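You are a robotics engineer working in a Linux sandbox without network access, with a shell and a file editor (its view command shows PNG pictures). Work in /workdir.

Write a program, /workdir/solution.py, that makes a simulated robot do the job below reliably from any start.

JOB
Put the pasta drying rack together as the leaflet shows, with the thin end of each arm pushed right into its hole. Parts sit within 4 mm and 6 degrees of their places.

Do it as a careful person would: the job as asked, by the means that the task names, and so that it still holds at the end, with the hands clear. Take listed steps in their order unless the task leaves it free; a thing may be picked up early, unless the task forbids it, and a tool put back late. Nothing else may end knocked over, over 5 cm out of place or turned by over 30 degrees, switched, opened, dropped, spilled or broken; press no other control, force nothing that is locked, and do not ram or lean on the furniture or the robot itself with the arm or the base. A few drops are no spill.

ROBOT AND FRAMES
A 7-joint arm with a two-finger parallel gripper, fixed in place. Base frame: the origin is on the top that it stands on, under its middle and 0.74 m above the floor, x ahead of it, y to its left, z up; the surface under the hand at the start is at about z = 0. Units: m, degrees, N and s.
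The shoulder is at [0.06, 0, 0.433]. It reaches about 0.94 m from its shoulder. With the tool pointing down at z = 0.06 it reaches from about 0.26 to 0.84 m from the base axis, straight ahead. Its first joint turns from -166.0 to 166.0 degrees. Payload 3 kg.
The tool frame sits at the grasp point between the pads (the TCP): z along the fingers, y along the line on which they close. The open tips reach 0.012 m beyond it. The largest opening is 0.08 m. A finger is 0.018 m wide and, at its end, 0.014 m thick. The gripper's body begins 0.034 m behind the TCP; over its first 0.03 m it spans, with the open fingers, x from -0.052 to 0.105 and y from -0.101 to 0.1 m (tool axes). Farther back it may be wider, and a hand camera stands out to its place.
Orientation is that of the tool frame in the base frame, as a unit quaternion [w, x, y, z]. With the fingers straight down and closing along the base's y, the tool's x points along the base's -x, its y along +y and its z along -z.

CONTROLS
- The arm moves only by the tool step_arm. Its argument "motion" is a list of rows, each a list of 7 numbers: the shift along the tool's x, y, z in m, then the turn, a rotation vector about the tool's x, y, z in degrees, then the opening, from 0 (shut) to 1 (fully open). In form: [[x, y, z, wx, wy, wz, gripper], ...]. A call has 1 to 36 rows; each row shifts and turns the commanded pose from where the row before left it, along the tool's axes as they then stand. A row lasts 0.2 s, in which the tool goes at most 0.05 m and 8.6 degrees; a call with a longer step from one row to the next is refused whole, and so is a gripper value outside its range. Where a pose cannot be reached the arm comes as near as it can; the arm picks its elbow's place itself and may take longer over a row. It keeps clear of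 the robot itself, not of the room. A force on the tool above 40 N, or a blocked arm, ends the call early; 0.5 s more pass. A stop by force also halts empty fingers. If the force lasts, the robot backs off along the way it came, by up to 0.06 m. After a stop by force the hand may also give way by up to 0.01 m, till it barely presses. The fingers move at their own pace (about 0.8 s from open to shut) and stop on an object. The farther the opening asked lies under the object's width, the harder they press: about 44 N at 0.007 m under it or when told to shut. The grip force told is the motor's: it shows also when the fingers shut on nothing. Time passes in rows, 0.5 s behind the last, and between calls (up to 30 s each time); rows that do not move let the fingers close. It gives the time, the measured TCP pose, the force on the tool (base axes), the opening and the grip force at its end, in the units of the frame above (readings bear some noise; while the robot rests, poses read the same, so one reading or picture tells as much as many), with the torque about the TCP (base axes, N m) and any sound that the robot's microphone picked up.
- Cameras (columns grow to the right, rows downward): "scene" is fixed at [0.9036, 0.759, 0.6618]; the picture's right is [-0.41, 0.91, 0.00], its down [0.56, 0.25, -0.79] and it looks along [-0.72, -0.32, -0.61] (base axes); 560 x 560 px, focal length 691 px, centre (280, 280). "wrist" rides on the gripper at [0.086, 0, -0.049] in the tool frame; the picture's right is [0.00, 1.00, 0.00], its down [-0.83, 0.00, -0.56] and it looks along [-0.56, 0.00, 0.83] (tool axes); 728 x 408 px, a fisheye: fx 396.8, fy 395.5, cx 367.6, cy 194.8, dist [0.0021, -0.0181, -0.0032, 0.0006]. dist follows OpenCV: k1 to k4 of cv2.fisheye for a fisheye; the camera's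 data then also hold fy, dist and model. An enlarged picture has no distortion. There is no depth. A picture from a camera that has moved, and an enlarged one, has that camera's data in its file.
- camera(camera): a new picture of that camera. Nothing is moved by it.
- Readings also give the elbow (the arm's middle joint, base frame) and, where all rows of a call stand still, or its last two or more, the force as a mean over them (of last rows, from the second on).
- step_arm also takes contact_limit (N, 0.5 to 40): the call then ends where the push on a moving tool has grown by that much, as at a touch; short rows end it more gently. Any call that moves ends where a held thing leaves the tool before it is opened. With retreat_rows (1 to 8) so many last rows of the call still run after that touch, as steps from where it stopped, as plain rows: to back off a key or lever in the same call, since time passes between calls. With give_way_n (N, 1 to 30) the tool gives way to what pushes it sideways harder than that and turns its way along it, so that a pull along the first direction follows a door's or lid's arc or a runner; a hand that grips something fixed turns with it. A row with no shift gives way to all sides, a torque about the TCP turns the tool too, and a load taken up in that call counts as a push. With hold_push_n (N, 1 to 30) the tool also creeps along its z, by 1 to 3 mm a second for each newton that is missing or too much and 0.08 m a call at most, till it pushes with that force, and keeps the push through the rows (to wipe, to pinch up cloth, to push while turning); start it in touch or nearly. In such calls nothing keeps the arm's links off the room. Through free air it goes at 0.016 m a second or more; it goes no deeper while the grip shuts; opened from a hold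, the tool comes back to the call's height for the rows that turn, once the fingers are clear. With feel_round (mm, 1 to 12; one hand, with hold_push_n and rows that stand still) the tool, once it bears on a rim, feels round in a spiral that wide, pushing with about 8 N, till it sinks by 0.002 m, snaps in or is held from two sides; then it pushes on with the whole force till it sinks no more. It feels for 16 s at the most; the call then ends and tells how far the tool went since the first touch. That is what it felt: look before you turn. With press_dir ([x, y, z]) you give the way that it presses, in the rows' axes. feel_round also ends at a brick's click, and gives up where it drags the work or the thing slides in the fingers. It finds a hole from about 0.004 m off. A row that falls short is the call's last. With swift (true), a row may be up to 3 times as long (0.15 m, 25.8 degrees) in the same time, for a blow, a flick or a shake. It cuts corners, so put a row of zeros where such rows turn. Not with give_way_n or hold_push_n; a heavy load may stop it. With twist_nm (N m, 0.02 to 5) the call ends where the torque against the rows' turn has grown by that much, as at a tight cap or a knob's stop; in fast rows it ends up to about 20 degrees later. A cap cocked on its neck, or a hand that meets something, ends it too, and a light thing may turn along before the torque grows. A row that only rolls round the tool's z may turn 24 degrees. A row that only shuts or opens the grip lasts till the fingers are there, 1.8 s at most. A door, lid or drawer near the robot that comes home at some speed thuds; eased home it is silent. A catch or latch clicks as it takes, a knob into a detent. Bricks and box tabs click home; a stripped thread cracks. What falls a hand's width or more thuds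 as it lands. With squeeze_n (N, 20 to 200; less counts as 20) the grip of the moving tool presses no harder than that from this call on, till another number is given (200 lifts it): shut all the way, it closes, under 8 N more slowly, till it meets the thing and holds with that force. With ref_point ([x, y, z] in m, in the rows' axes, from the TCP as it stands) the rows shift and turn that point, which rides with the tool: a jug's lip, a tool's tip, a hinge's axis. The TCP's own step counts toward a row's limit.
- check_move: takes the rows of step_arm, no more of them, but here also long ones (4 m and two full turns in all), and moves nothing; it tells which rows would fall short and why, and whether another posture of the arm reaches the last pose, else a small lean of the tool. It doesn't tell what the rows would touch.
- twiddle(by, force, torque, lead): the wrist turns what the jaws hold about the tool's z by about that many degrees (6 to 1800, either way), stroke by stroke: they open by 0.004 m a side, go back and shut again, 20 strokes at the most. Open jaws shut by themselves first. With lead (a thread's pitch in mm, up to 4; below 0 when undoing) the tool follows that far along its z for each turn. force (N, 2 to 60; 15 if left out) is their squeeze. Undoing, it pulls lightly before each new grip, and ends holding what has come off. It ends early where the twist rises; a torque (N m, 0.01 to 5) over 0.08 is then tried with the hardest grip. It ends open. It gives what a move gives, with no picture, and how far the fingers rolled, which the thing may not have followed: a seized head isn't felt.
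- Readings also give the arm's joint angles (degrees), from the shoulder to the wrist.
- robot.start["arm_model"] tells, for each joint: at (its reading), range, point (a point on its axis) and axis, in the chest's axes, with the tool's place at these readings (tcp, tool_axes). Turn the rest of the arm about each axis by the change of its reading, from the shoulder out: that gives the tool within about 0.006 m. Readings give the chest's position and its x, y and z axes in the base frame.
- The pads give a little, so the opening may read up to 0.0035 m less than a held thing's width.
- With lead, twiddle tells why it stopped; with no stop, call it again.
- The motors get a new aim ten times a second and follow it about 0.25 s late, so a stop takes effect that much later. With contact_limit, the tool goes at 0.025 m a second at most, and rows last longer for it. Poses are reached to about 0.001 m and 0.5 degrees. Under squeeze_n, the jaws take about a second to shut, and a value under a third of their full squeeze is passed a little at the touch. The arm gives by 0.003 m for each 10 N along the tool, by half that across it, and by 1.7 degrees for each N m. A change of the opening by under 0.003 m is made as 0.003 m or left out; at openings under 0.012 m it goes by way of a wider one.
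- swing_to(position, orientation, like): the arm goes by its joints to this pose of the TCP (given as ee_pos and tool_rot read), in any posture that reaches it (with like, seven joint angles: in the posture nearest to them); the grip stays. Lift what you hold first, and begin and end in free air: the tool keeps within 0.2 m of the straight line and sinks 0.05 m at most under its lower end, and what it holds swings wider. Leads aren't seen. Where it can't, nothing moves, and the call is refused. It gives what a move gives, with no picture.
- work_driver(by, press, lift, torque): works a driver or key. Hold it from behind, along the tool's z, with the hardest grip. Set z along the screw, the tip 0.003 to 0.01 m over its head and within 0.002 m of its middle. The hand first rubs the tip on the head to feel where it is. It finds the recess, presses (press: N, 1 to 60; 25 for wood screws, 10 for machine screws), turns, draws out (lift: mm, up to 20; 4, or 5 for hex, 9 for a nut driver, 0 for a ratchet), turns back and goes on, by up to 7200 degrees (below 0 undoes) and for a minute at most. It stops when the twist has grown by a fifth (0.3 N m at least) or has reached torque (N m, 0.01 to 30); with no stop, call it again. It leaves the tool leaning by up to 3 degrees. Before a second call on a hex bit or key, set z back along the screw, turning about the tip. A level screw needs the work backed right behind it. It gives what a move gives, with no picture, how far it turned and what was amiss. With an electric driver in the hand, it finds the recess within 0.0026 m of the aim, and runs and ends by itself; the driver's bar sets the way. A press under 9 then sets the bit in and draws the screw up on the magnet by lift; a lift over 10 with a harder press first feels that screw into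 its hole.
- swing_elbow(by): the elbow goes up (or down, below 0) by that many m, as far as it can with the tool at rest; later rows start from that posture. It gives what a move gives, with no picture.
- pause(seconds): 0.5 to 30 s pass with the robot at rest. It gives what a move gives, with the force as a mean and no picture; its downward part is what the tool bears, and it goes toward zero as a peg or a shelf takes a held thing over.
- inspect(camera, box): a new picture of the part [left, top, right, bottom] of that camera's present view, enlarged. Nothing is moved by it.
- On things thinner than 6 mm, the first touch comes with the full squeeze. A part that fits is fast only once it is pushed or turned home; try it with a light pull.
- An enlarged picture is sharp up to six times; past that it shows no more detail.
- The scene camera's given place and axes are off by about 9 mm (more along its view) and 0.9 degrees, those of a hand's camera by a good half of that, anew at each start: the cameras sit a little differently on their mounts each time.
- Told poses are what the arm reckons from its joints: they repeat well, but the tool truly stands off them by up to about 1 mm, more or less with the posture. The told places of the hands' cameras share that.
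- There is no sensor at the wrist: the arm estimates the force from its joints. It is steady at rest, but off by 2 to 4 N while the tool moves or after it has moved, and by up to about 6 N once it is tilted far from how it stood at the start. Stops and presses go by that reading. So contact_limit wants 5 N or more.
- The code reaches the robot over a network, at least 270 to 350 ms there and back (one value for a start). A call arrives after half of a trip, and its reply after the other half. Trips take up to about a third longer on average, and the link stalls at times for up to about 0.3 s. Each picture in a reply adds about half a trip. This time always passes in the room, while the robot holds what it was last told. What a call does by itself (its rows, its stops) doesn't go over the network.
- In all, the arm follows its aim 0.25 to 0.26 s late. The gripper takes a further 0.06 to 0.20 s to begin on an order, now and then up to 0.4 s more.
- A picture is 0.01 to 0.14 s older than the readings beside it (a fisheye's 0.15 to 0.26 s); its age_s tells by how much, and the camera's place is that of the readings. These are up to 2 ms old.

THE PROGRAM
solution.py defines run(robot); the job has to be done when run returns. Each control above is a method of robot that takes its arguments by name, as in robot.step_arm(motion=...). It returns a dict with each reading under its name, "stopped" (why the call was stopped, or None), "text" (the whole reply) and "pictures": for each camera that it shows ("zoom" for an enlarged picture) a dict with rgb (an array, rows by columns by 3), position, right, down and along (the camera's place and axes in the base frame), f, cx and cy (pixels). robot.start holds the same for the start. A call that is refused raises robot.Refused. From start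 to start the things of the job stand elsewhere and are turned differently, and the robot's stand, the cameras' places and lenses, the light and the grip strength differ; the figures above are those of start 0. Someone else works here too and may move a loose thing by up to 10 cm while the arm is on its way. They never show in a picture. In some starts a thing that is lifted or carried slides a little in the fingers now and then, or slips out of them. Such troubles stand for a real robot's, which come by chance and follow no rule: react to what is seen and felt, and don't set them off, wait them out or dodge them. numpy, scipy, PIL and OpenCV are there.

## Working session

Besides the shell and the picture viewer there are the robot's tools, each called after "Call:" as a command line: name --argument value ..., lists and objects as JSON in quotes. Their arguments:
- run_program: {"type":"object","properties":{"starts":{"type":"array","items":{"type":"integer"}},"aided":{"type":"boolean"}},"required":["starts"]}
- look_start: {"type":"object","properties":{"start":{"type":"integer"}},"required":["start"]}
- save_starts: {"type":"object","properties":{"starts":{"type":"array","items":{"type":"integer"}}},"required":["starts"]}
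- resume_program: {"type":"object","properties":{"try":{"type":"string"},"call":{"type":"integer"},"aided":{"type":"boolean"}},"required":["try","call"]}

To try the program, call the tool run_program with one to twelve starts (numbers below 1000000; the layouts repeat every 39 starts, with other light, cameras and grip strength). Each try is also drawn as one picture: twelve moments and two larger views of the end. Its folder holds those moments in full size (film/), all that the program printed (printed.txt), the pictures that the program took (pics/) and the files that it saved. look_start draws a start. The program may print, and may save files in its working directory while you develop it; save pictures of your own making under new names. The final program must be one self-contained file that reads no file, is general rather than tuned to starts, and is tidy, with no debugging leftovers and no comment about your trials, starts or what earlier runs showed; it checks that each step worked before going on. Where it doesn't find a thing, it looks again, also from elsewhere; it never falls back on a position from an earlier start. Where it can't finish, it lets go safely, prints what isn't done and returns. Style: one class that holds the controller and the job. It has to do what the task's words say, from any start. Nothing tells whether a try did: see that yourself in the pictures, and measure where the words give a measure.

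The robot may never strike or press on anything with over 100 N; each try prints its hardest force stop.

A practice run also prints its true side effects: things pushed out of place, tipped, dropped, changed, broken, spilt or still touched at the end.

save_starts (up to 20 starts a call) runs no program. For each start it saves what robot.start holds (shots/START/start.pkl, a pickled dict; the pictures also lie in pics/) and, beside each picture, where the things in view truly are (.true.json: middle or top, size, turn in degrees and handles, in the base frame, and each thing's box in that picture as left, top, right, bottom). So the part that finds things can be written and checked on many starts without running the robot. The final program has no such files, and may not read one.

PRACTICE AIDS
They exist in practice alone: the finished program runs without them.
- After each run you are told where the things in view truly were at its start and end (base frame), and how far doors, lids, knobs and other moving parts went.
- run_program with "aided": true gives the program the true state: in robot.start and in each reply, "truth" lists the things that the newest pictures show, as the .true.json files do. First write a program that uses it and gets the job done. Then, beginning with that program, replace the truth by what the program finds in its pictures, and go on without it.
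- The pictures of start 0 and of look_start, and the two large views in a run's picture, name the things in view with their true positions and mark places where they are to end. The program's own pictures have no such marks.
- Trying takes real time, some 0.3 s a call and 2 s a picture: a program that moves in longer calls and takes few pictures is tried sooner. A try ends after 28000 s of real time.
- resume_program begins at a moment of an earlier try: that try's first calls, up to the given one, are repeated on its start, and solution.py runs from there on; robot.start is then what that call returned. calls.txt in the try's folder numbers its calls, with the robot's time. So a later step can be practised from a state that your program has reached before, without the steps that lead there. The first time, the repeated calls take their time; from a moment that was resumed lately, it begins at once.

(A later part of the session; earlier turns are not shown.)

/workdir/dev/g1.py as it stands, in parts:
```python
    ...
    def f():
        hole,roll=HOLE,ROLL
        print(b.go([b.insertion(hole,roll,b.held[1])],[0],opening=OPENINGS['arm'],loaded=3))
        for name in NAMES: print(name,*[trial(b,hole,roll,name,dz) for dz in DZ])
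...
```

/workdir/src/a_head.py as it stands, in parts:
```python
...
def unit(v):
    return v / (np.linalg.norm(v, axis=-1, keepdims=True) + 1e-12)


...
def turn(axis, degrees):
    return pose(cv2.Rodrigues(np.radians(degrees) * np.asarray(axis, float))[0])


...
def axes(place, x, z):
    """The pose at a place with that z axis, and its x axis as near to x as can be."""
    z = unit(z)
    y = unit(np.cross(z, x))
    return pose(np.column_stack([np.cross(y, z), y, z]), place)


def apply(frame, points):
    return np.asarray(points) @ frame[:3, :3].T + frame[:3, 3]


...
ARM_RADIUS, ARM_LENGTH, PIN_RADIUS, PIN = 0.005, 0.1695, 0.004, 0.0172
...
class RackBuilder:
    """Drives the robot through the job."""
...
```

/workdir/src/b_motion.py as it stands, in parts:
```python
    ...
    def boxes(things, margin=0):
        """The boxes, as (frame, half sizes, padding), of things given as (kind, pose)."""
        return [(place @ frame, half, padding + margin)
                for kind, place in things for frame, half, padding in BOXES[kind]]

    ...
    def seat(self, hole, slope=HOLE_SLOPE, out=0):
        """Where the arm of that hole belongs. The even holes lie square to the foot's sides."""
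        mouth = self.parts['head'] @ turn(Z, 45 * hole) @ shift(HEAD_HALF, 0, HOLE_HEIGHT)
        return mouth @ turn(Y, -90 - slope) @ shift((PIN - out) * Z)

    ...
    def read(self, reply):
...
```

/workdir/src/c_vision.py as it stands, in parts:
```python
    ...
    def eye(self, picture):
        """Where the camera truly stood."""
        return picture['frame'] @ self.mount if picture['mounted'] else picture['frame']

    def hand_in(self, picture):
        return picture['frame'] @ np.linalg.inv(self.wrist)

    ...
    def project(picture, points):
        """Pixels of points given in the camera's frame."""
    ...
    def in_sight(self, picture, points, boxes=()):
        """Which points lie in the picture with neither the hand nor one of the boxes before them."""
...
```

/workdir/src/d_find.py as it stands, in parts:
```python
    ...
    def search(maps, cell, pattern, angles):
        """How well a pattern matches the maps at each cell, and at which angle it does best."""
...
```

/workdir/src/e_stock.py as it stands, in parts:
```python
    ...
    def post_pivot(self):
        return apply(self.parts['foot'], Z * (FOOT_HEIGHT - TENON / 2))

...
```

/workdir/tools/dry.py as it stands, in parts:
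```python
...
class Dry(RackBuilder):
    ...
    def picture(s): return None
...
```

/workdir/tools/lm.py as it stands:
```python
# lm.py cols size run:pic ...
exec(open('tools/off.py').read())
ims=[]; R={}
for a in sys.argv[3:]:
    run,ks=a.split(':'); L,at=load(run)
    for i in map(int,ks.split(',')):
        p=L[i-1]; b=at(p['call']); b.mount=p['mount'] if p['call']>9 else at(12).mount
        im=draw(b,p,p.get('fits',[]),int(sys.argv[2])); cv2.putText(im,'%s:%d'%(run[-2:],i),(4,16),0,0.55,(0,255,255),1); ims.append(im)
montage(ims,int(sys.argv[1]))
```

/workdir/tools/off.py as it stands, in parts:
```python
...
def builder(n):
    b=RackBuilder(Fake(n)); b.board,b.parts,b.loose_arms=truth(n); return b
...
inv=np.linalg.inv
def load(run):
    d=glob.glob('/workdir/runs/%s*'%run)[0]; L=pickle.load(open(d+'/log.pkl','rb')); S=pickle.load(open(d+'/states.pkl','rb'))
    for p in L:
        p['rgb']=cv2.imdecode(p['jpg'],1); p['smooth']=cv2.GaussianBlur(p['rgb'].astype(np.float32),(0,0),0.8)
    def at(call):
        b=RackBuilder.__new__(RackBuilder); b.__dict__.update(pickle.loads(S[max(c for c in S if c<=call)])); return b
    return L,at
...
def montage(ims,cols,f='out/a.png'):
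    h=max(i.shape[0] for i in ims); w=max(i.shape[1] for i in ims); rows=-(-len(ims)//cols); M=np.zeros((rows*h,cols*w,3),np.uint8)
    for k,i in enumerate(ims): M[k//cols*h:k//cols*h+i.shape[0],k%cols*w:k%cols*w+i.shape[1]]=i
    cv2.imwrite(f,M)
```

View /workdir/out/a.png

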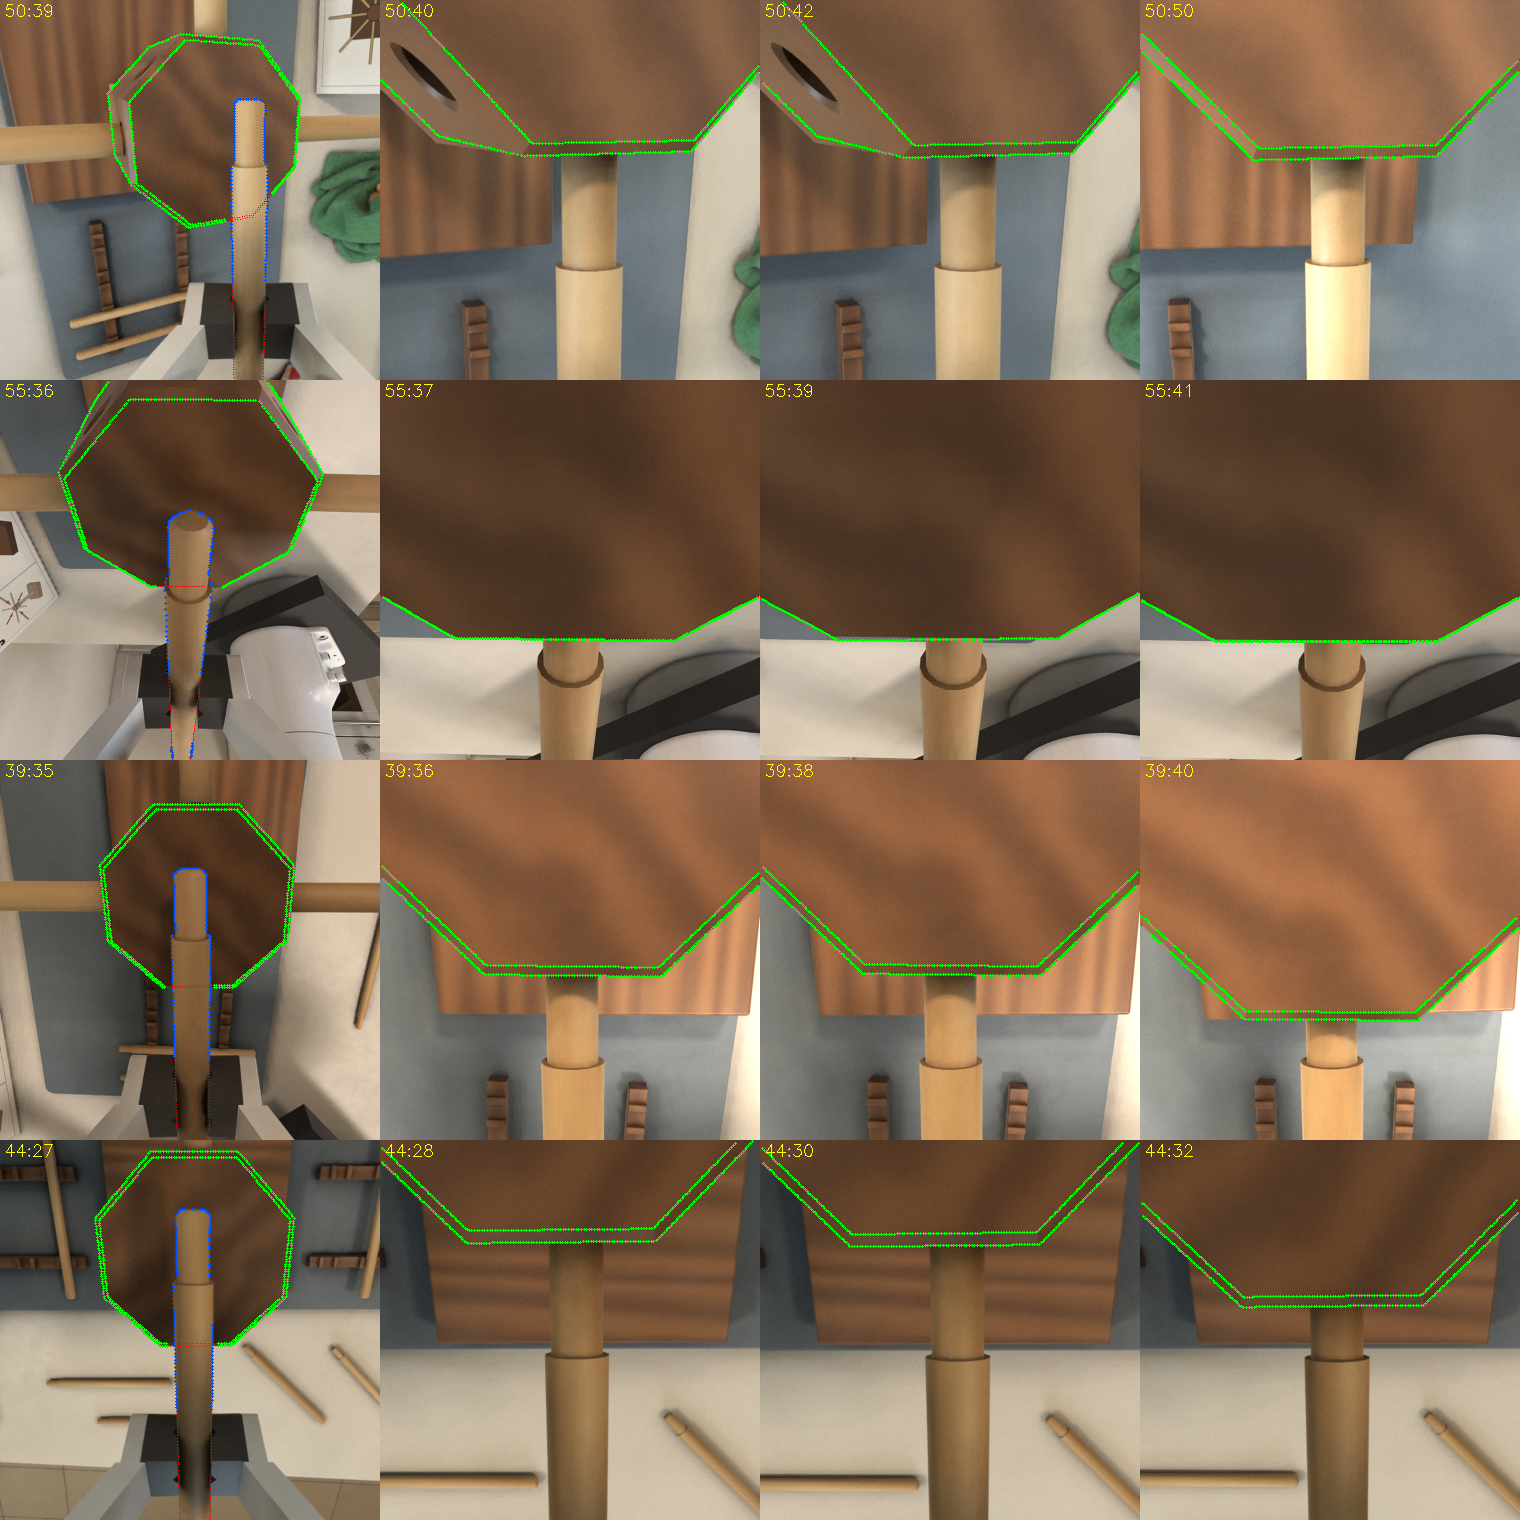

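```bash
cd /workdir && sed -i 's/S\[max(c for c in S if c<=call)\]/S[max([c for c in S if c<=call] or [min(S)])]/' tools/off.py && cat > tools/en.py <<'E'
exec(open('tools/off.py').read())
import re
for run in sorted(sum([glob.glob('runs/%s*'%a) for a in sys.argv[1:]],[])):
    T=open(run+'/trace.txt').read().splitlines(); L=pickle.load(open(run+'/log.pkl','rb')); out=[]
    S=pickle.load(open(run+'/states.pkl','rb'))
    for i,l in enumerate(T):
        m=re.match(r'\[(\d+) \d+s p(\d+)\] enter (\d) (-?\d+)',l)
        if m:
            b=RackBuilder.__new__(RackBuilder); b.__dict__.update(pickle.loads(S[max([c for c in S if c<=int(m[1])] or [min(S)])])); h=int(m[3])
            p=L[int(m[2])]; f={k:v for k,v,_ in p.get('fits',[])}
            res=[x for x in T[i:i+12] if 'entered' in x or 'SETBACK' in x][0]
            if 'head' in f and 'arm' in f and 'entered' in res:
                q=L[int(m[2])+1]; f2={k:v for k,v,_ in q.get('fits',[])}
                g=inv(b.hand_in(p))@f['arm']; tip=(b.hand_in(q)@g)[:3,3]; inward=-(b.home('head')@turn(Z,45*h))[:3,0]; lat=np.cross(Z,inward)
                home=b.home('head')[:3,3]; b.parts['head']=f2['head']; t=apply(inv(b.seat(h)),tip)
                out.append('%s%s:%.0f>%.0f(%.0f>%.0f)d%.1f'%(h,'' if 'True' in res else 'X',(f['head'][:3,3]-home)@inward*1e3,(f2['head'][:3,3]-home)@inward*1e3,(f['head'][:3,3]-home)@lat*1e3,(f2['head'][:3,3]-home)@lat*1e3,(t[2]+PIN)*1e3))
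    if out: print(run[14:],*out)
E
python3 tools/en.py 022 023; python3 tools/lm.py 4 380 024_start50:15,16,17
```

```text
25 2:-2>-2(-0>-0)d7.0 0:-1>-2(-1>-0)d8.5 6:-1>-1(-0>-0)d7.6 4X:-1>4(0>0)d1.7 4:-1>-1(0>1)d6.9 1:-1>-1(-0>-0)d8.0 3:-1>-1(0>1)d6.7 5:-1>-1(1>1)d7.0 7:-1>-1(0>0)d8.0
39 2:-0>-1(-0>0)d7.7 6X:-0>5(-1>0)d1.4 6:-1>-1(0>-0)d6.5 0:-1>-1(-0>1)d6.5 4X:-1>5(-0>-0)d2.0 4X:-1>5(-0>0)d1.9 4:-1>-1(0>1)d8.0 1:-1>-1(-1>-1)d7.0 3:-1>-0(-0>1)d7.5 7:-0>0(0>0)d6.9 5:-1>-1(1>1)d7.2
42 2:-1>-1(-0>-0)d8.2 0:-1>-1(-2>-2)d6.2 6:1>1(-1>-2)d6.1 4:0>1(1>0)d7.3 3:-1>-1(-0>-1)d7.6 1:-1>-1(-1>-1)d7.0 7:0>0(-1>-1)d6.7 5:0>0(-1>-1)d7.1
49 4:0>-1(1>1)d9.1 2:-2>-2(0>0)d7.4 0:-0>-0(-1>-0)d7.0 6:1>1(0>0)d7.3 1:-1>-1(-1>-0)d6.5 7:0>0(-1>-1)d6.9 5:0>0(0>1)d7.2 3:-1>-1(1>1)d7.1
51 2:0>-1(-0>0)d9.2 4:-1>-1(-0>-0)d7.4 6:-1>-1(-0>-0)d6.7 0:-1>-1(1>0)d6.9 1:-1>-1(-0>-0)d7.4 7:-0>-1(-0>-2)d8.0 3:-0>0(-0>-0)d7.9
73 2:-1>-1(0>0)d7.3 4:-1>-0(1>-0)d5.7 6:-1>-0(-1>-1)d5.4 0:-1>-1(-0>-0)d7.5 1:-1>-2(0>0)d7.1 5:1>0(-1>-1)d6.5 3:-0>0(-0>-1)d6.1 7:-1>-1(-1>-1)d5.8
40 2:-0>-1(0>0)d7.9 4:-0>-1(-1>-1)d8.4 6X:-1>3(-1>-1)d2.6 6:-1>-1(-0>-0)d7.3 0:-1>-1(0>0)d7.1 1:-0>-1(0>0)d7.6 3:-0>-1(0>-0)d8.0 5:-1>-2(-0>-1)d8.0 7:-1>-1(0>0)d6.6
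41 2:-0>-1(1>1)d7.5 4:-0>-1(0>1)d9.2 6:-1>-1(1>1)d8.0 0:-0>0(1>1)d6.9 7:-1>-2(1>-0)d8.6
44 2:-0>-1(1>0)d8.3 6X:-1>6(-2>-2)d0.4 6X:-1>6(-2>-2)d0.7 6:6>5(-2>-3)d8.2 4:-0>-0(-1>-1)d8.2 0:-1>-1(-1>-0)d7.2 3:-0>-1(-0>0)d9.1 1:-1>-1(-1>-0)d6.7 5:-0>-1(-1>-1)d8.1 7:-1>-1(-1>-1)d6.5
45 2:-0>-1(1>1)d8.7 6:-1>-1(-1>-1)d7.2 0:-1>-1(-1>-0)d8.0 4:-1>-1(1>0)d8.0 3:-1>-1(0>0)d8.5 1:-1>-2(-1>0)d8.4 5:-1>0(1>0)d6.4 7X:-1>4(-1>0)d1.7 7:-1>-1(-1>-0)d8.0
46 2X:-0>5(-1>-2)d1.5 2X:-0>7(-0>1)d0.7 2X:0>8(-0>-0)d-0.2 2:-0>-0(-0>0)d8.2
50 2:-1>-2(-0>-0)d8.1 6X:-1>4(-1>0)d3.1 6:5>-0(-1>-2)d14.3 4X:-0>7(0>-1)d1.3 4:0>-1(-1>-1)d8.4 0X:-1>6(-1>-1)d0.5 0X:-1>6(-0>-1)d0.6 0X:-1>5(-1>-1)d0.9 0X:-1>5(-1>-1)d1.2 0X:-1>5(-1>-1)d1.5 0X:-1>5(-1>-1)d1.4 0X:-1>5(-1>-1)d1.4 0:-1>-1(-1>-1)d7.7 1:-2>-2(-1>-0)d7.3 3:-0>-1(1>0)d7.8 5:-0>0(-1>-1)d7.5 7:-1>1(-2>-2)d5.9
53 2:-1>-1(-1>-1)d6.4 4:-1>-1(0>1)d7.2 6:-0>1(0>1)d6.3 0:-0>1(-1>-1)d6.6 5:0>-0(1>1)d7.1 1:0>-1(-1>-1)d8.6 3:-1>-2(-0>-0)d7.5 7:0>0(-0>-0)d8.3
55 2:-0>0(-1>-1)d6.5 6:-0>-0(-1>-1)d6.1 0:-0>-1(-1>-1)d6.7 4X:-0>4(-1>-1)d1.7 4X:-0>4(-1>-1)d1.9 4X:-0>4(-1>-1)d2.0 4:5>6(-1>-2)d5.5 1:1>0(-0>-0)d7.2 3:0>0(-2>-2)d7.2 5:-1>-1(-1>-2)d6.3 7:-1>-2(0>0)d7.4
56 2:-2>-2(-1>-1)d7.2 4:-1>-1(-1>-1)d6.1 6X:-2>3(-2>-1)d1.5 6:-1>-1(-1>-2)d6.3 0:-1>-2(-2>-1)d7.5 7:-1>-3(-2>-3)d7.2 1:-2>-2(-1>-1)d7.3 5:0>0(-1>-2)d6.6 3:-1>-1(-1>-1)d6.7
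```

View /workdir/out/a.png

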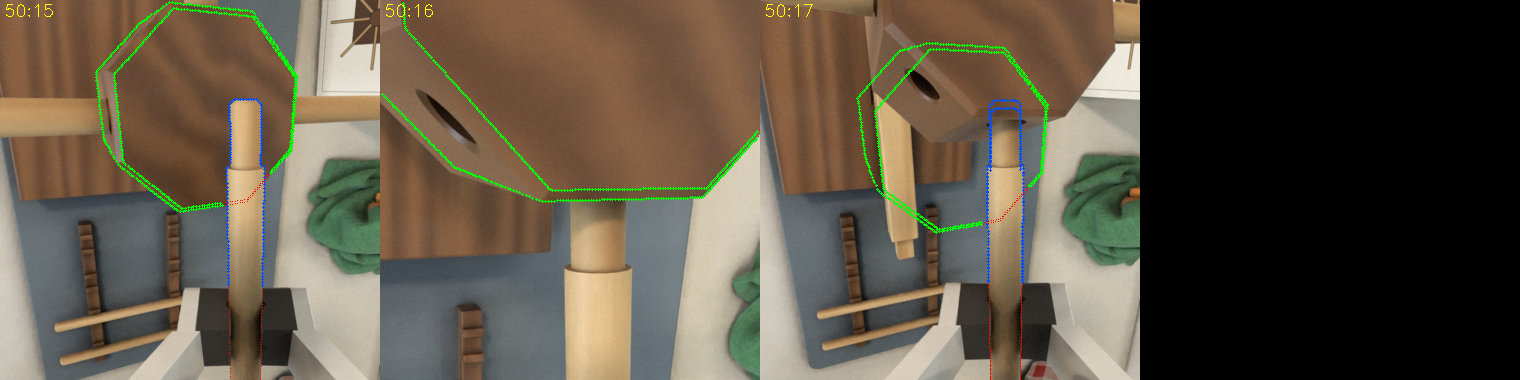

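```bash
cd /workdir && for s in 44 56; do grep -B9 -A3 "SETBACK" runs/023_start$s/trace.txt | grep -v "fit take_stock" | cut -c1-150; echo; done; cat out/dry0.txt | cut -c1-220
```

```text
[152 367s p30]    entered False
[152 367s p30] enter 6 0
[153 367s p31]    fit measure_load arm 0.97 [-0.1  0.   0.  -0.   0.   0. ]
[153 367s p31]    fit measure_head head 1.19 [-0. -0. -0. -0. -0.  0.]
[156 374s p32]    fit measure_head head 1.17 [-0.  -0.   0.1 -0.   0.  -0. ]
[156 374s p32]    entered True
[156 374s p32] push_home 6
[160 383s p33]    fit measure_head head 0.61 [-1.4 -1.4  0.   0.  -0.   0.1]
[160 383s p33]    arm 6 out 0.0 sup 0.00
[160 383s p33] SETBACK The arm didn't stay in its hole.
[160 383s p33] take_stock
[168 396s p36] check_rack
[170 400s p37]    fit measure_head head 1.11 [-0.  0.  0.  0.  0. -0.]

[117 263s p28]    plan [ 0.15 -0.05]>0 [-0.12 -0.26]>3 [-0.19 -0.04]>5 [-0.28 -0.04]>1 [-0.23 -0.04]>7
[117 263s p28] take_hold arm
[120 271s p29]    fit look_closely arm 0.94 [ 0.   0.1 -0.8  0.1  0.  -0. ]
[120 271s p29]    fit look_closely arm 0.94 [ 0. -0. -0.  0.  0. -0.]
[123 279s p29]    held True 0.0087 [63.  0. 26.  0. 72.  0.] [ 0.15 -0.04  0.03]
[124 281s p29] mount_arm
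[126 285s p29] enter 0 0
[127 285s p30]    fit measure_load arm 0.23 [ 7.1  0.5 -0.  -0.1 -0.8  0. ]
[127 285s p30]    fit measure_load arm 0.35 [21.  -0.2 -1.3  0.5 16.6 -0. ]
[127 285s p30] SETBACK It isn't clear how the arm sits in the fingers.
[127 285s p30] take_stock
[136 301s p33] check_rack
[139 306s p34]    fit measure_head head 1.30 [-0. -0. -0. -0. -0. -0.]
--
[139 306s p34]    stock ['foot', 'post', 'head'] 4 fixed {'post', 'head'} {2, 4, 6} mount [ 1.   4.5 -3.8  0.7 -0.1  0.1]
[139 306s p34] mount_arm
[140 312s p34] enter 0 0
[141 312s p35]    fit measure_load arm 0.22 [ 7.2  0.3 -0.  -0.  -0.9  0. ]
[141 312s p35]    fit measure_load arm 0.32 [  4.4   0.3 -10.   -0.1   0.1   0. ]
[141 312s p35] SETBACK It isn't clear how the arm sits in the fingers.
[141 312s p35] take_stock
[151 331s p38] check_rack
[155 337s p39]    fit measure_head head 1.29 [ 0. -0.  0.  0. -0. -0.]
--
[249 548s p57] mount_arm
[252 554s p57] enter 3 0
[253 554s p58]    fit measure_load arm 0.98 [ 0.4  0.2  0.5 -0.2  0.9 -0. ]
[253 554s p58]    fit measure_head head 0.88 [ 0. -0. -0. -0. -0.  0.]
[256 561s p59]    fit measure_head head 1.85 [-0.  0.  0.  0.  0. -0.]
[256 561s p59]    entered True
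[256 561s p59] push_home 3
[260 570s p60]    fit measure_head head 1.23 [ 1.4 -0.7  0.   0.   0.   0. ]
[260 570s p60]    arm 3 out 1.0 sup 0.02
[260 570s p60] SETBACK The arm didn't stay in its hole.
[260 570s p60] take_stock
[270 587s p63] check_rack
[272 591s p64]    fit measure_head head 1.36 [ 0. -0. -0. -0. -0. -0.]

0 8  (28,-4)~[13,-30,0] (-14,-4)>0 (14,-4)>2 (19,-4)>6 (23,-4)>4 (-23,-4)>7 (-18,-4)>5 (-28,-4)>1 (13,-29)>3 46s
1 8  (27,-4)~[23,-30,180] (-14,-4)>2 (14,-4)>4 (18,-4)>6 (23,-4)>0 (-18,-4)>5 (-23,-4)>1 (-27,-4)>3 (22,-29)>7 41s
2 8  (28,-4)~[13,-30,0] (-14,-4)>4 (14,-4)>2 (23,-4)>6 (19,-4)>0 (-23,-4)>5 (-19,-4)>3 (-28,-4)>1 (13,-29)>7 63s
3 8  (28,-4)~[13,-34,0] (-14,-4)>2 (14,-4)>4 (23,-4)>6 (19,-4)>0 (-23,-4)>5 (-19,-4)>7 (-27,-4)>3 (13,-34)>1 44s
4 8  (-14,-4)>4 (-19,-4)>2 (-28,-4)>6 (-23,-4)>0 (14,-4)>1 (19,-4)>5 (23,-4)>7 (28,-4)>3 17s
5 8  (-23,-4)~[27,-25,135] (-28,-4)~[23,-30,135] (14,-4)~[14,-30,135] (18,-4)>2 (23,-4)>6 (-14,-4)>4 (27,-4)>0 (-19,-4)>5 (27,-25)>1 (22,-29)>3 (13,-29)>7 60s
6 8  (28,-4)~[13,-30,0] (-14,-4)>2 (18,-4)>4 (23,-4)>6 (14,-4)>0 (-18,-4)>1 (-23,-4)>3 (-28,-4)>5 (13,-29)>7 44s
7 8  (14,-4)>2 (28,-4)>6 (23,-4)>4 (19,-4)>0 (-19,-4)>1 (-14,-4)>3 (-23,-4)>5 (-28,-4)>7 23s
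8 8  (14,-4)~[9,-34,0] (28,-4)~[-9,-25,180] (-14,-4)>2 (-18,-4)>6 (18,-4)>4 (23,-4)>0 (-27,-4)>3 (8,-34)>7 (-8,-24)>1 (-23,-4)>5 46s
9 8  (28,-4)~[14,-30,135] (-14,-4)>2 (23,-4)>6 (14,-4)>4 (19,-4)>0 (-19,-4)>5 (-23,-4)>1 (-27,-4)>3 (13,-29)>7 37s
10 8  (28,-4)~[13,-34,0] (14,-4)>6 (-23,-4)>4 (23,-4)>2 (19,-4)>0 (-14,-4)>3 (-19,-4)>1 (-28,-4)>7 (13,-34)>5 49s
11 8  (-23,-4)~[18,-30,45] (-28,-4)~[13,-25,45] (-14,-4)>2 (-18,-4)>6 (14,-4)>4 (18,-4)>0 (28,-4)>3 (23,-4)>7 (17,-29)>1 (13,-25)>5 60s
12 8  (28,-4)~[18,-34,0] (-14,-4)>2 (14,-4)>4 (23,-4)>6 (18,-4)>0 (-23,-4)>7 (-19,-4)>1 (-28,-4)>5 (17,-34)>3 54s
13 8  (-23,-4)~[9,-34,0] (-28,-4)~[-23,-21,0] (28,-4)~[-13,-34,180] (-14,-4)>2 (14,-4)>4 (19,-4)>6 (23,-4)>0 (8,-34)>1 (-22,-20)>3 (-13,-34)>7 (-19,-4)>5 79s
14 8  (-23,-4)~[13,-30,0] (-27,-4)~[13,-34,0] (-18,-4)>2 (-14,-4)>4 (14,-4)>6 (18,-4)>0 (23,-4)>5 (13,-34)>1 (27,-4)>7 (13,-29)>3 58s
15 8  (-18,-4)~[0,-30,0] (-23,-4)~[-14,-34,0] (-27,-4)~[-9,-25,0] (-14,-4)>4 (14,-4)>2 (18,-4)>6 (23,-4)>0 (0,-29)>3 (27,-4)>7 (-13,-34)>5 (-9,-25)>1 89s
16 8  (14,-4)~[23,-25,180] (-14,-4)>4 (18,-4)>2 (23,-4)>6 (27,-4)>0 (-18,-4)>5 (-23,-4)>1 (-28,-4)>3 (22,-24)>7 53s
17 8  (28,-4)~[18,-34,0] (-14,-4)>2 (14,-4)>4 (23,-4)>6 (19,-4)>0 (-28,-4)>1 (-19,-4)>3 (-23,-4)>5 (17,-34)>7 47s
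18 8  (-28,-4)>2 (-14,-4)>4 (-23,-4)>0 (-19,-4)>6 (14,-4)>1 (19,-4)>5 (23,-4)>7 (28,-4)>3 20s
19 8  (27,-4)~[13,-30,0] (-14,-4)>2 (19,-4)>4 (23,-4)>6 (14,-4)>0 (-18,-4)>3 (-23,-4)>5 (-27,-4)>1 (13,-29)>7 43s
20 8  (-23,-4)~[13,-30,0] (-28,-4)~[13,-34,0] (-14,-4)>2 (-19,-4)>4 (14,-4)>6 (19,-4)>0 (23,-4)>5 (28,-4)>7 (13,-29)>1 (13,-34)>3 48s
21 8  (14,-4)~[18,-30,135] (28,-4)~[5,-34,180] (-14,-4)>2 (-19,-4)>6 (19,-4)>4 (23,-4)>0 (-23,-4)>1 (-27,-4)>3 (18,-29)>7 (4,-34)>5 55s
```

```bash
cd /workdir && python3 tools/lm.py 4 380 023_start44:32,33,37 023_start56:30,35,59,60,64; grep -A12 "^\[155" runs/023_start56/trace.txt | grep -v "fit take_stock" | cut -c1-150 | head -20;  grep -A12 "^\[272" runs/023_start56/trace.txt | grep -v "fit take_stock" | cut -c1-150 | head -12; grep -A4 "^\[170" runs/023_start44/trace.txt | grep -v "fit take_stock" | cut -c1-150 | head
```

```text
[155 337s p39]    fit measure_head head 1.29 [ 0. -0.  0.  0. -0. -0.]
[155 337s p39]    arm 2 out 0.0 sup 0.98
[155 337s p39]    arm 4 out 0.0 sup 0.80
[155 337s p39]    arm 6 out 0.0 sup 0.94
[155 337s p39]    stock ['foot', 'post', 'head'] 4 fixed {'post', 'head'} {2, 4, 6} mount [ 1.   4.5 -3.8  0.7 -0.1  0.1]
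[155 337s p39] set_aside
[159 344s p40]    fit measure_load arm 0.26 [ 3.2  0.1 -0.3 -0.1 -1.1  0. ]
[159 344s p40]    fit measure_load arm 0.35 [18.  -0.3 -2.7  0.4 16.2 -0. ]
[161 349s p40]    stop stopped in row 7: the force on the tool changed by as much as was aske z 15.1 F [0.9, -1.6, 0.7] w 0.0087 
[163 353s p40]    plan [-0.12 -0.26]>0 [-0.28 -0.04]>3 [-0.19 -0.04]>7 [-0.23 -0.04]>5 [ 0.06 -0.32]>1
[163 353s p40] take_hold arm
[166 362s p41]    fit look_closely arm 0.90 [-0.   1.4 -0.5 -0.2  0.  -0. ]
[166 362s p41]    fit look_closely arm 0.90 [-0.  0.  0. -0.  0.  0.]
[169 370s p41]    held True 0.0089 [64.  0. 31.  0. 72.  0.] [-0.12 -0.26  0.01]
[170 372s p41] mount_arm
[173 378s p41] enter 0 0
[174 378s p42]    fit measure_load arm 0.97 [ 8.7  0.3 -0.4 -0.1  7.7  0. ]
[174 378s p42]    fit measure_head head 0.88 [-0. -0. -0. -0.  0.  0.]
[272 591s p64]    fit measure_head head 1.36 [ 0. -0. -0. -0. -0. -0.]
[272 591s p64]    arm 0 out 0.0 sup 0.98
[272 591s p64]    arm 1 out 0.0 sup 0.97
[272 591s p64]    arm 2 out 1.6 sup 0.98
[272 591s p64]    arm 3 out 0.0 sup 0.98
[272 591s p64]    arm 4 out 0.0 sup 0.98
[272 591s p64]    arm 5 out 0.0 sup 0.98
[272 591s p64]    arm 6 out 0.0 sup 0.95
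[272 591s p64]    arm 7 out 0.0 sup 0.95
[272 591s p64]    stock ['foot', 'post', 'head'] 0 fixed {'post', 'head'} {0, 1, 2, 3, 4, 5, 6, 7} mount [ 1.   4.5 -3.8  0.7 -0.1  0.1]
[272 591s p64] push_again 2
[272 591s p64] take_hold arm
[170 400s p37]    fit measure_head head 1.11 [-0.  0.  0.  0.  0. -0.]
[170 400s p37]    arm 2 out 0.0 sup 0.97
[170 400s p37]    arm 6 out 0.0 sup 0.92
[170 400s p37]    stock ['foot', 'post', 'head'] 6 fixed {'post', 'head'} {2, 6} mount [1.1 4.5 2.4 0.1 0.3 0.2]
[170 400s p37]    plan [-0.14 -0.04]>4 [ 0.19 -0.04]>0 [ 0.12 -0.26]>1 [ 0.24 -0.26]>3 [-0.06 -0.32]>7 [-0.12 -0.26]>5
[170 400s p37] take_hold arm
[176 421s p38]    fit look_closely arm 0.93 [-0.   0.2 -1.5  0.1  0.   0. ]
[176 421s p38]    fit look_closely arm 0.93 [-0. -0. -0.  0.  0.  0.]
[179 429s p38]    held True 0.0086 [66.  0.  7.  0. 86.  0.] [-0.14 -0.04  0.03]
[180 431s p38] mount_arm
```

View /workdir/out/a.png

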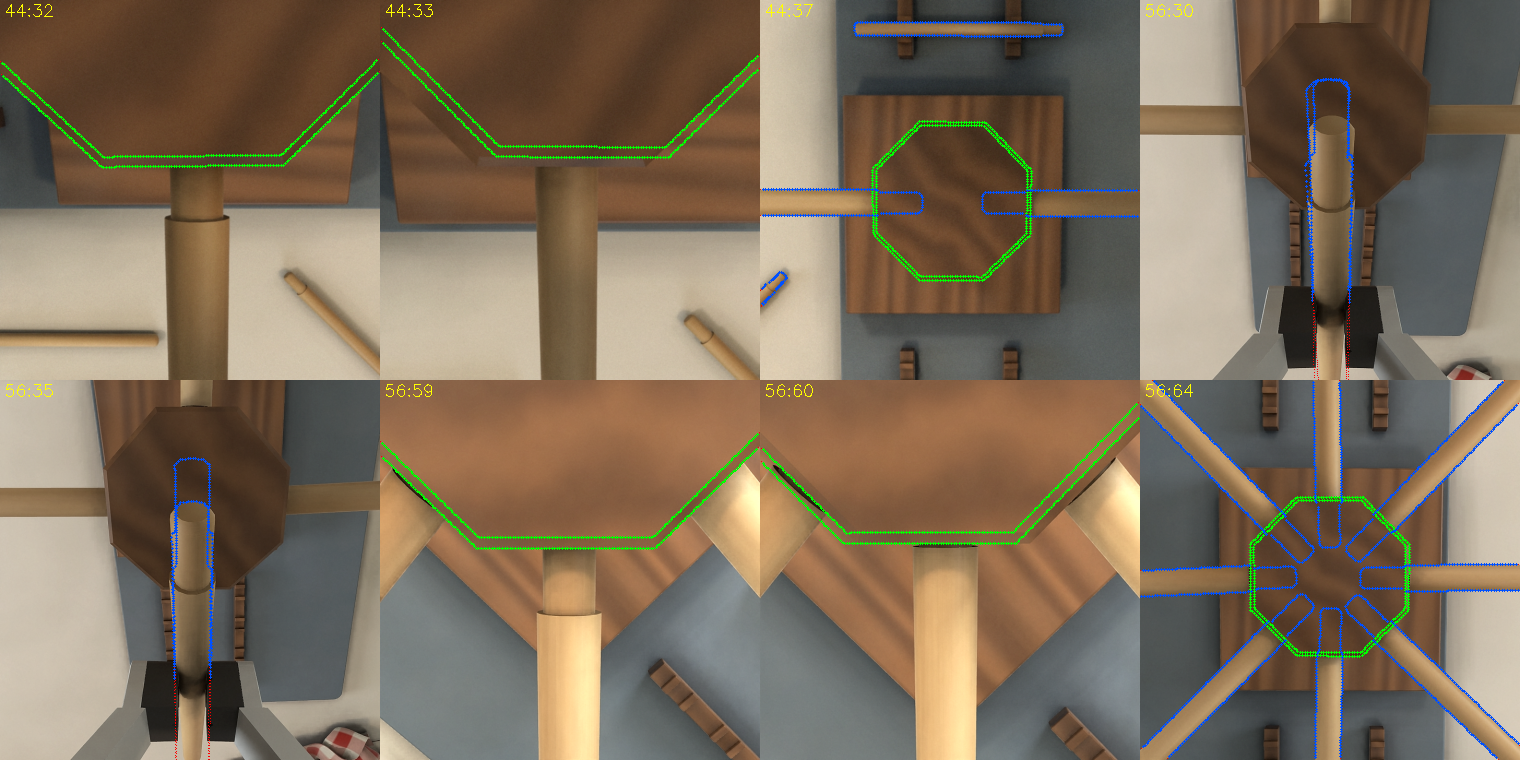

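```bash
cd /workdir && cat tools/gap.py; ls runs; grep -h " out " runs/*/trace.txt | awk '{print $(NF-2)}' | sort -n | uniq -c | awk '{printf "%s:%s ",$2,$1}'
```

```text
exec(open('tools/off.py').read())
L,at=load(sys.argv[1]); ims=[]
for arg in sys.argv[2:]:
    i,hole=map(int,arg.split(':'))
    p=L[i-1]; b=at(p['call']); b.mount=p['mount']
    h=b.home('head'); 
    head,sup=b.best_fit('head',[shift(0.004*w)@h for w in (0*X,X,Y,-X,-Y)],[p],0.002,spread=(0.003,0.003,0.0001,0.1,0.1,2)); b.parts['head']=head
    out=np.arange(0.016,-0.002,-0.0001); ang=np.radians(np.arange(-70,71,2))
    pts=np.stack(np.broadcast_arrays(ARM_RADIUS*np.cos(ang),ARM_RADIUS*np.sin(ang),-PIN-out[:,None]),-1)
    px=np.float32(b.project(p,apply(inv(b.eye(p))@b.seat(hole),pts)))
    s=cv2.remap(p['smooth'],px[...,0],px[...,1],cv2.INTER_LINEAR); l=np.log(s+5)
    g=np.abs(l[4:]-l[:-4]).mean((1,2)); o=out[2:-2]
    pk=[(round(o[k]*1e3,1),round(float(g[k]),2)) for k in range(1,len(g)-1) if g[k]>g[k-1] and g[k]>=g[k+1] and g[k]>0.04]
    print(i,'sup %.2f'%sup,six(h,head).round(1),[(float(a),c) for a,c in pk])
    ims.append(cv2.resize(np.clip(s[::-1,:,::-1]*200/s.max(),0,255).astype(np.uint8),(100,270)))
montage(ims,12)
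003_start9
004_start9
005_start9
006_start9
007_start9
008_start9
009_start9
010_start9
011_start9
012_start9
013_start9
014_start9
015_start9
016_start0
016_start18
016_start26
016_start29
016_start33
016_start34
016_start4
017_start9
018_start9
019_start9
020_start9
021_start0
021_start25
021_start4
022_start25
022_start39
022_start42
022_start49
022_start51
022_start73
023_start40
023_start41
023_start44
023_start45
023_start46
023_start47
023_start50
023_start52
023_start53
023_start54
023_start55
023_start56
024_start50
-0.0:14 0.0:432 of:7 0.5:3 0.6:4 0.7:3 0.8:4 0.9:1 1.0:8 1.1:3 1.4:2 1.6:1 1.7:2 2.0:5 2.1:1 2.3:4 2.4:9 2.5:9 2.6:7 2.7:2 3.2:1 4.0:1 4.3:1 4.4:1 5.3:2 5.4:2 5.5:3 6.2:1 6.4:1 6.8:2 7.0:2 7.3:1 7.4:3 7.5:2 10.0:1 
```

```bash
cd /workdir && cat > tools/gapset.py <<'E'
exec(open('tools/off.py').read())
import re
D=[]
for run in sorted(glob.glob('runs/019*')+glob.glob('runs/02[0-3]*')):
    try: T=open(run+'/trace.txt').read().splitlines(); L=pickle.load(open(run+'/log.pkl','rb')); S=pickle.load(open(run+'/states.pkl','rb'))
    except Exception as e: continue
    st=pickle.loads(S[max(S)]); keep={k:st[k] for k in('wrist','lens')}; n=0
    for i,l in enumerate(T):
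        m=re.match(r'\[(\d+) \d+s p(\d+)\]\s+arm (\d) out (\S+) sup (\S+)',l); kind='after'
        if not m and 'entered True' in l:
            h=re.search(r'enter (\d)',[x for x in T[:i] if ' enter ' in x][-1])[1]; m=re.match(r'\[(\d+) \d+s p(\d+)\]',l); m=[0,m[1],m[2],h,10,1]; kind='held'
            n+=1
            if n%3: continue
        if not m or float(m[5])<0.6 or 'start46' in run and int(m[2])>34: continue
        p=L[int(m[2])-1]; heads=[v for k,v,*_ in p.get('fits',[]) if k=='head']
        if heads: D.append(dict(name=run[5:].replace('_start','/')+':'+m[2]+'h'+m[3],p=p,head=heads[-1],hole=int(m[3]),old=float(m[4]),kind=kind,wrist=st['wrist'],foot=st['parts']['foot']))
pickle.dump(D,open('out/gapset.pkl','wb')); print(len(D))
E
python3 tools/gapset.py; cat > /tmp/g.py <<'E'
exec(open('tools/off.py').read())
D=pickle.load(open('out/gapset.pkl','rb')); b=builder(0); ims=[]
def cands(self,picture,hole):
    outs, angles = np.arange(0.016, -0.0005, -0.0001), np.radians(np.arange(-70, 71, 2))
    seat=self.seat(hole,0)
    def shades(points):
        pixels = np.float32(self.project(picture, apply(np.linalg.inv(self.eye(picture)), points)))
        shade = np.log(5 + cv2.remap(picture['smooth'], pixels[..., 0], pixels[..., 1], cv2.INTER_LINEAR))
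        shown = self.in_sight(picture, points.reshape(-1, 3), self.boxes([('head', self.parts['head'])], 0.0004))
        return shade,shown.reshape(len(outs), -1)
    skin = apply(seat, np.dstack(np.broadcast_arrays(ARM_RADIUS * np.cos(angles), ARM_RADIUS * np.sin(angles), -PIN - outs[:, None])))
    shade,shown=shades(skin)
    change = (np.abs(shade[4:] - shade[:-4]).mean(2) * shown[4:] * shown[:-4]).mean(1)
    core=apply(self.seat(hole),-(PIN+outs[:,None])*Z); side=unit(np.cross(seat[:3,2],self.eye(picture)[:3,3]-core[-1]))
    sh,sn=shades(core[:,None]+np.array([3.5,4.5,5.5,-3.5,-4.5,-5.5])[:,None]*1e-3*side)
    d=np.abs(np.diff(sh.reshape(-1,2,3,3),axis=2)).mean(3)*sn.reshape(-1,2,3).all(2)[...,None]
    narrow=(d[...,0]-d[...,1]).sum(1)
    pk=[k for k in range(len(change)) if change[k]>0.14 and change[k]==change[max(0,k-5):k+6].max()]
    strip,_=shades(core[:,None]+np.arange(-7,7,0.1)[:,None]*1e-3*side)
    return [(round(outs[k+2]*1e3,1),round(change[k],2),round(narrow[k+5:k+17].mean(),2) if k+5<len(outs) else 0) for k in pk],np.exp(strip)-5
for d in D:
    p=dict(d['p']); p['rgb']=cv2.imdecode(p['jpg'],1); p['smooth']=cv2.GaussianBlur(p['rgb'].astype(np.float32),(0,0),0.8)
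    b.wrist=d['wrist']; b.mount=p['mount']; b.parts['foot']=d['foot']; h=d['head']; b.parts['head']=axes(h[:3,3],h[:3,0],h[:3,3]-b.post_pivot())
    c,s=cands(b,p,d['hole'])
    if (d['kind']=='after' and c and c[0][0]>1.2) or (d['kind']=='held' and not(c and c[0][0]>6 and c[0][2]>0.05)):
        im=np.clip(s[::-1,:,::-1]*220/s.max(),0,255).astype(np.uint8); im=np.vstack([im,np.zeros((50,im.shape[1],3),np.uint8)])
        cv2.putText(im,d['name']+d['kind'][0],(0,176),0,0.4,(0,255,255),1)
        for j,x in enumerate(c[:3]): cv2.putText(im,'%.1f %.2f %.2f'%x,(0,188+12*j),0,0.4,(0,255,0) if x[2]>0 else (80,80,255),1)
        ims.append(im)
print(len(ims),sum(d['kind']=='held' for d in D)); montage(ims[:66],11)
E
python3 /tmp/g.py
```

```text
489
48 30
```

View /workdir/out/a.png

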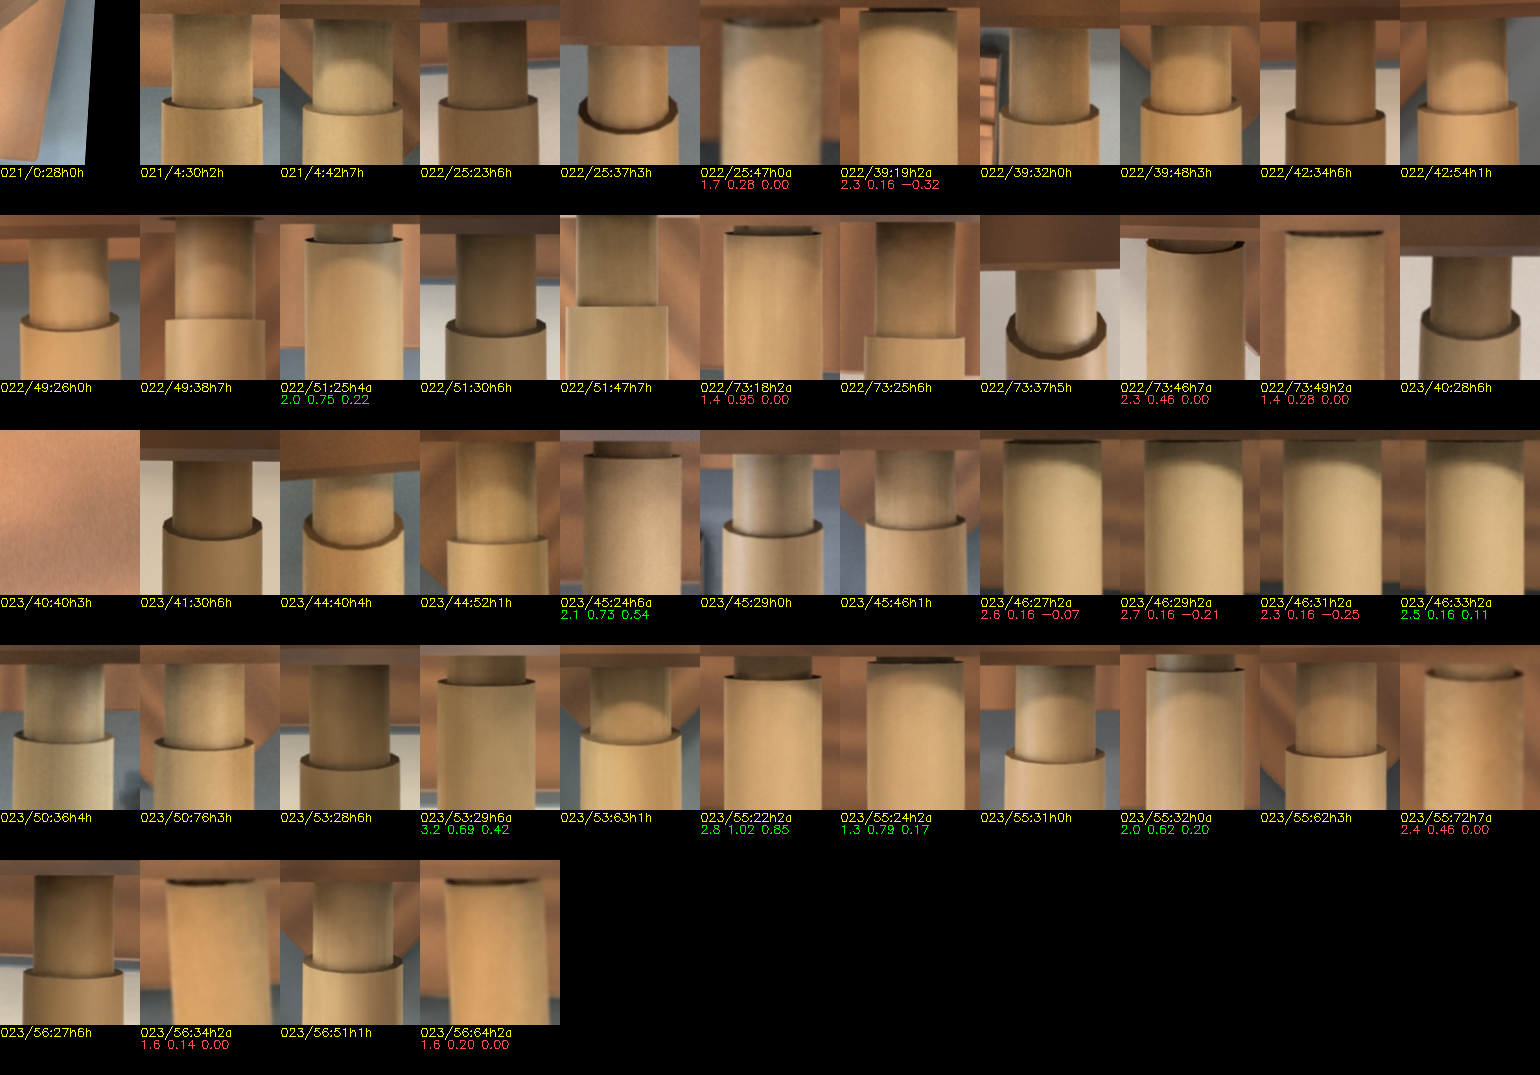

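```bash
cd /workdir && cat > /tmp/g.py <<'E'
exec(open('tools/off.py').read())
D=pickle.load(open('out/gapset.pkl','rb')); b=builder(0); R=[]
def cands(self,picture,hole):
    outs, angles = np.arange(0.016, -0.0005, -0.0001), np.radians(np.arange(-70, 71, 2))
    seat=self.seat(hole,0)
    skin = apply(seat, np.dstack(np.broadcast_arrays(ARM_RADIUS * np.cos(angles), ARM_RADIUS * np.sin(angles), -PIN - outs[:, None])))
    pixels = np.float32(self.project(picture, apply(np.linalg.inv(self.eye(picture)), skin)))
    shade = np.log(5 + cv2.remap(picture['smooth'], pixels[..., 0], pixels[..., 1], cv2.INTER_LINEAR))
    shown = self.in_sight(picture, skin.reshape(-1, 3), self.boxes([('head', self.parts['head'])], 0.0004)).reshape(len(outs), -1)
    change = (np.abs(shade[4:] - shade[:-4]).mean(2) * shown[4:] * shown[:-4]).mean(1)
    bend = (np.abs(shade[8:] - 2*shade[4:-4] + shade[:-8]).mean(2) * shown[8:] * shown[:-8]).mean(1)
    return outs[2:-2],change,outs[4:-4],bend
H=[];A=[]
for d in D:
    p=dict(d['p'],load=None); p['rgb']=cv2.imdecode(p['jpg'],1); p['smooth']=cv2.GaussianBlur(p['rgb'].astype(np.float32),(0,0),0.8)
    b.wrist=d['wrist']; b.mount=p['mount']; b.parts['foot']=d['foot']; h=d['head']; b.parts['head']=axes(h[:3,3],h[:3,0],h[:3,3]-b.post_pivot())
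    o,c,o2,e=cands(b,p,d['hole'])
    if d['kind']=='held': H.append((e[o2>0.005].max(),c[o>0.005].max(),d['name']))
    else: A.append((e[o2>0.0019].max(),c[o>0.0019].max(),d['name'],d['old']))
print(*['%.2f/%.2f %s;'%x for x in sorted(H)[:14]]); print(*['%.2f/%.2f %s %s;'%x for x in sorted(A)[::-1][:36]])
E
python3 /tmp/g.py
```

```text
0.01/0.01 021/0:28h0; 0.01/0.01 023/40:40h3; 0.33/0.26 022/73:25h6; 0.39/0.31 022/49:38h7; 0.42/0.33 022/51:47h7; 0.43/0.33 021/4:42h7; 0.48/0.38 023/50:36h4; 0.48/0.32 023/44:52h1; 0.52/0.34 022/25:23h6; 0.52/0.46 023/53:63h1; 0.53/0.34 022/42:54h1; 0.55/0.35 023/56:27h6; 0.56/0.41 023/55:31h0; 0.57/0.34 022/73:37h5;
1.51/1.02 023/55:22h2 2.6; 1.08/0.69 023/53:29h6 3.2; 1.07/0.73 023/45:24h6 2.0; 0.93/0.75 022/51:25h4 2.1; 0.72/0.62 023/55:32h0 2.0; 0.47/0.46 023/55:72h7 2.4; 0.46/0.46 022/73:46h7 2.3; 0.25/0.20 022/25:47h0 1.7; 0.13/0.06 023/56:64h2 1.6; 0.11/0.16 023/46:33h2 2.5; 0.10/0.16 023/46:29h2 2.7; 0.10/0.16 023/46:27h2 2.6; 0.10/0.08 023/44:58h5 0.0; 0.10/0.16 023/46:31h2 2.3; 0.08/0.04 022/25:47h6 0.0; 0.08/0.06 022/73:49h4 0.0; 0.08/0.04 023/56:34h2 0.0; 0.08/0.12 023/53:21h2 0.8; 0.08/0.09 023/56:39h4 0.0; 0.07/0.11 022/25:16h2 0.0; 0.07/0.16 022/39:19h2 2.3; 0.07/0.13 022/39:21h2 1.0; 0.07/0.12 023/44:25h2 0.0; 0.07/0.07 021/4:72h0 0.0; 0.06/0.09 021/4:27h6 0.0; 0.06/0.08 021/4:64h0 0.0; 0.06/0.05 023/55:46h6 0.0; 0.06/0.08 023/50:25h2 0.0; 0.06/0.09 021/4:21h0 1.0; 0.06/0.07 022/39:41h4 0.0; 0.06/0.09 023/53:64h1 0.0; 0.06/0.09 022/42:25h2 0.0; 0.06/0.10 022/25:34h1 0.8; 0.06/0.08 021/4:80h0 0.0; 0.06/0.07 021/4:72h6 0.0; 0.06/0.07 021/4:60h0 0.0;
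```

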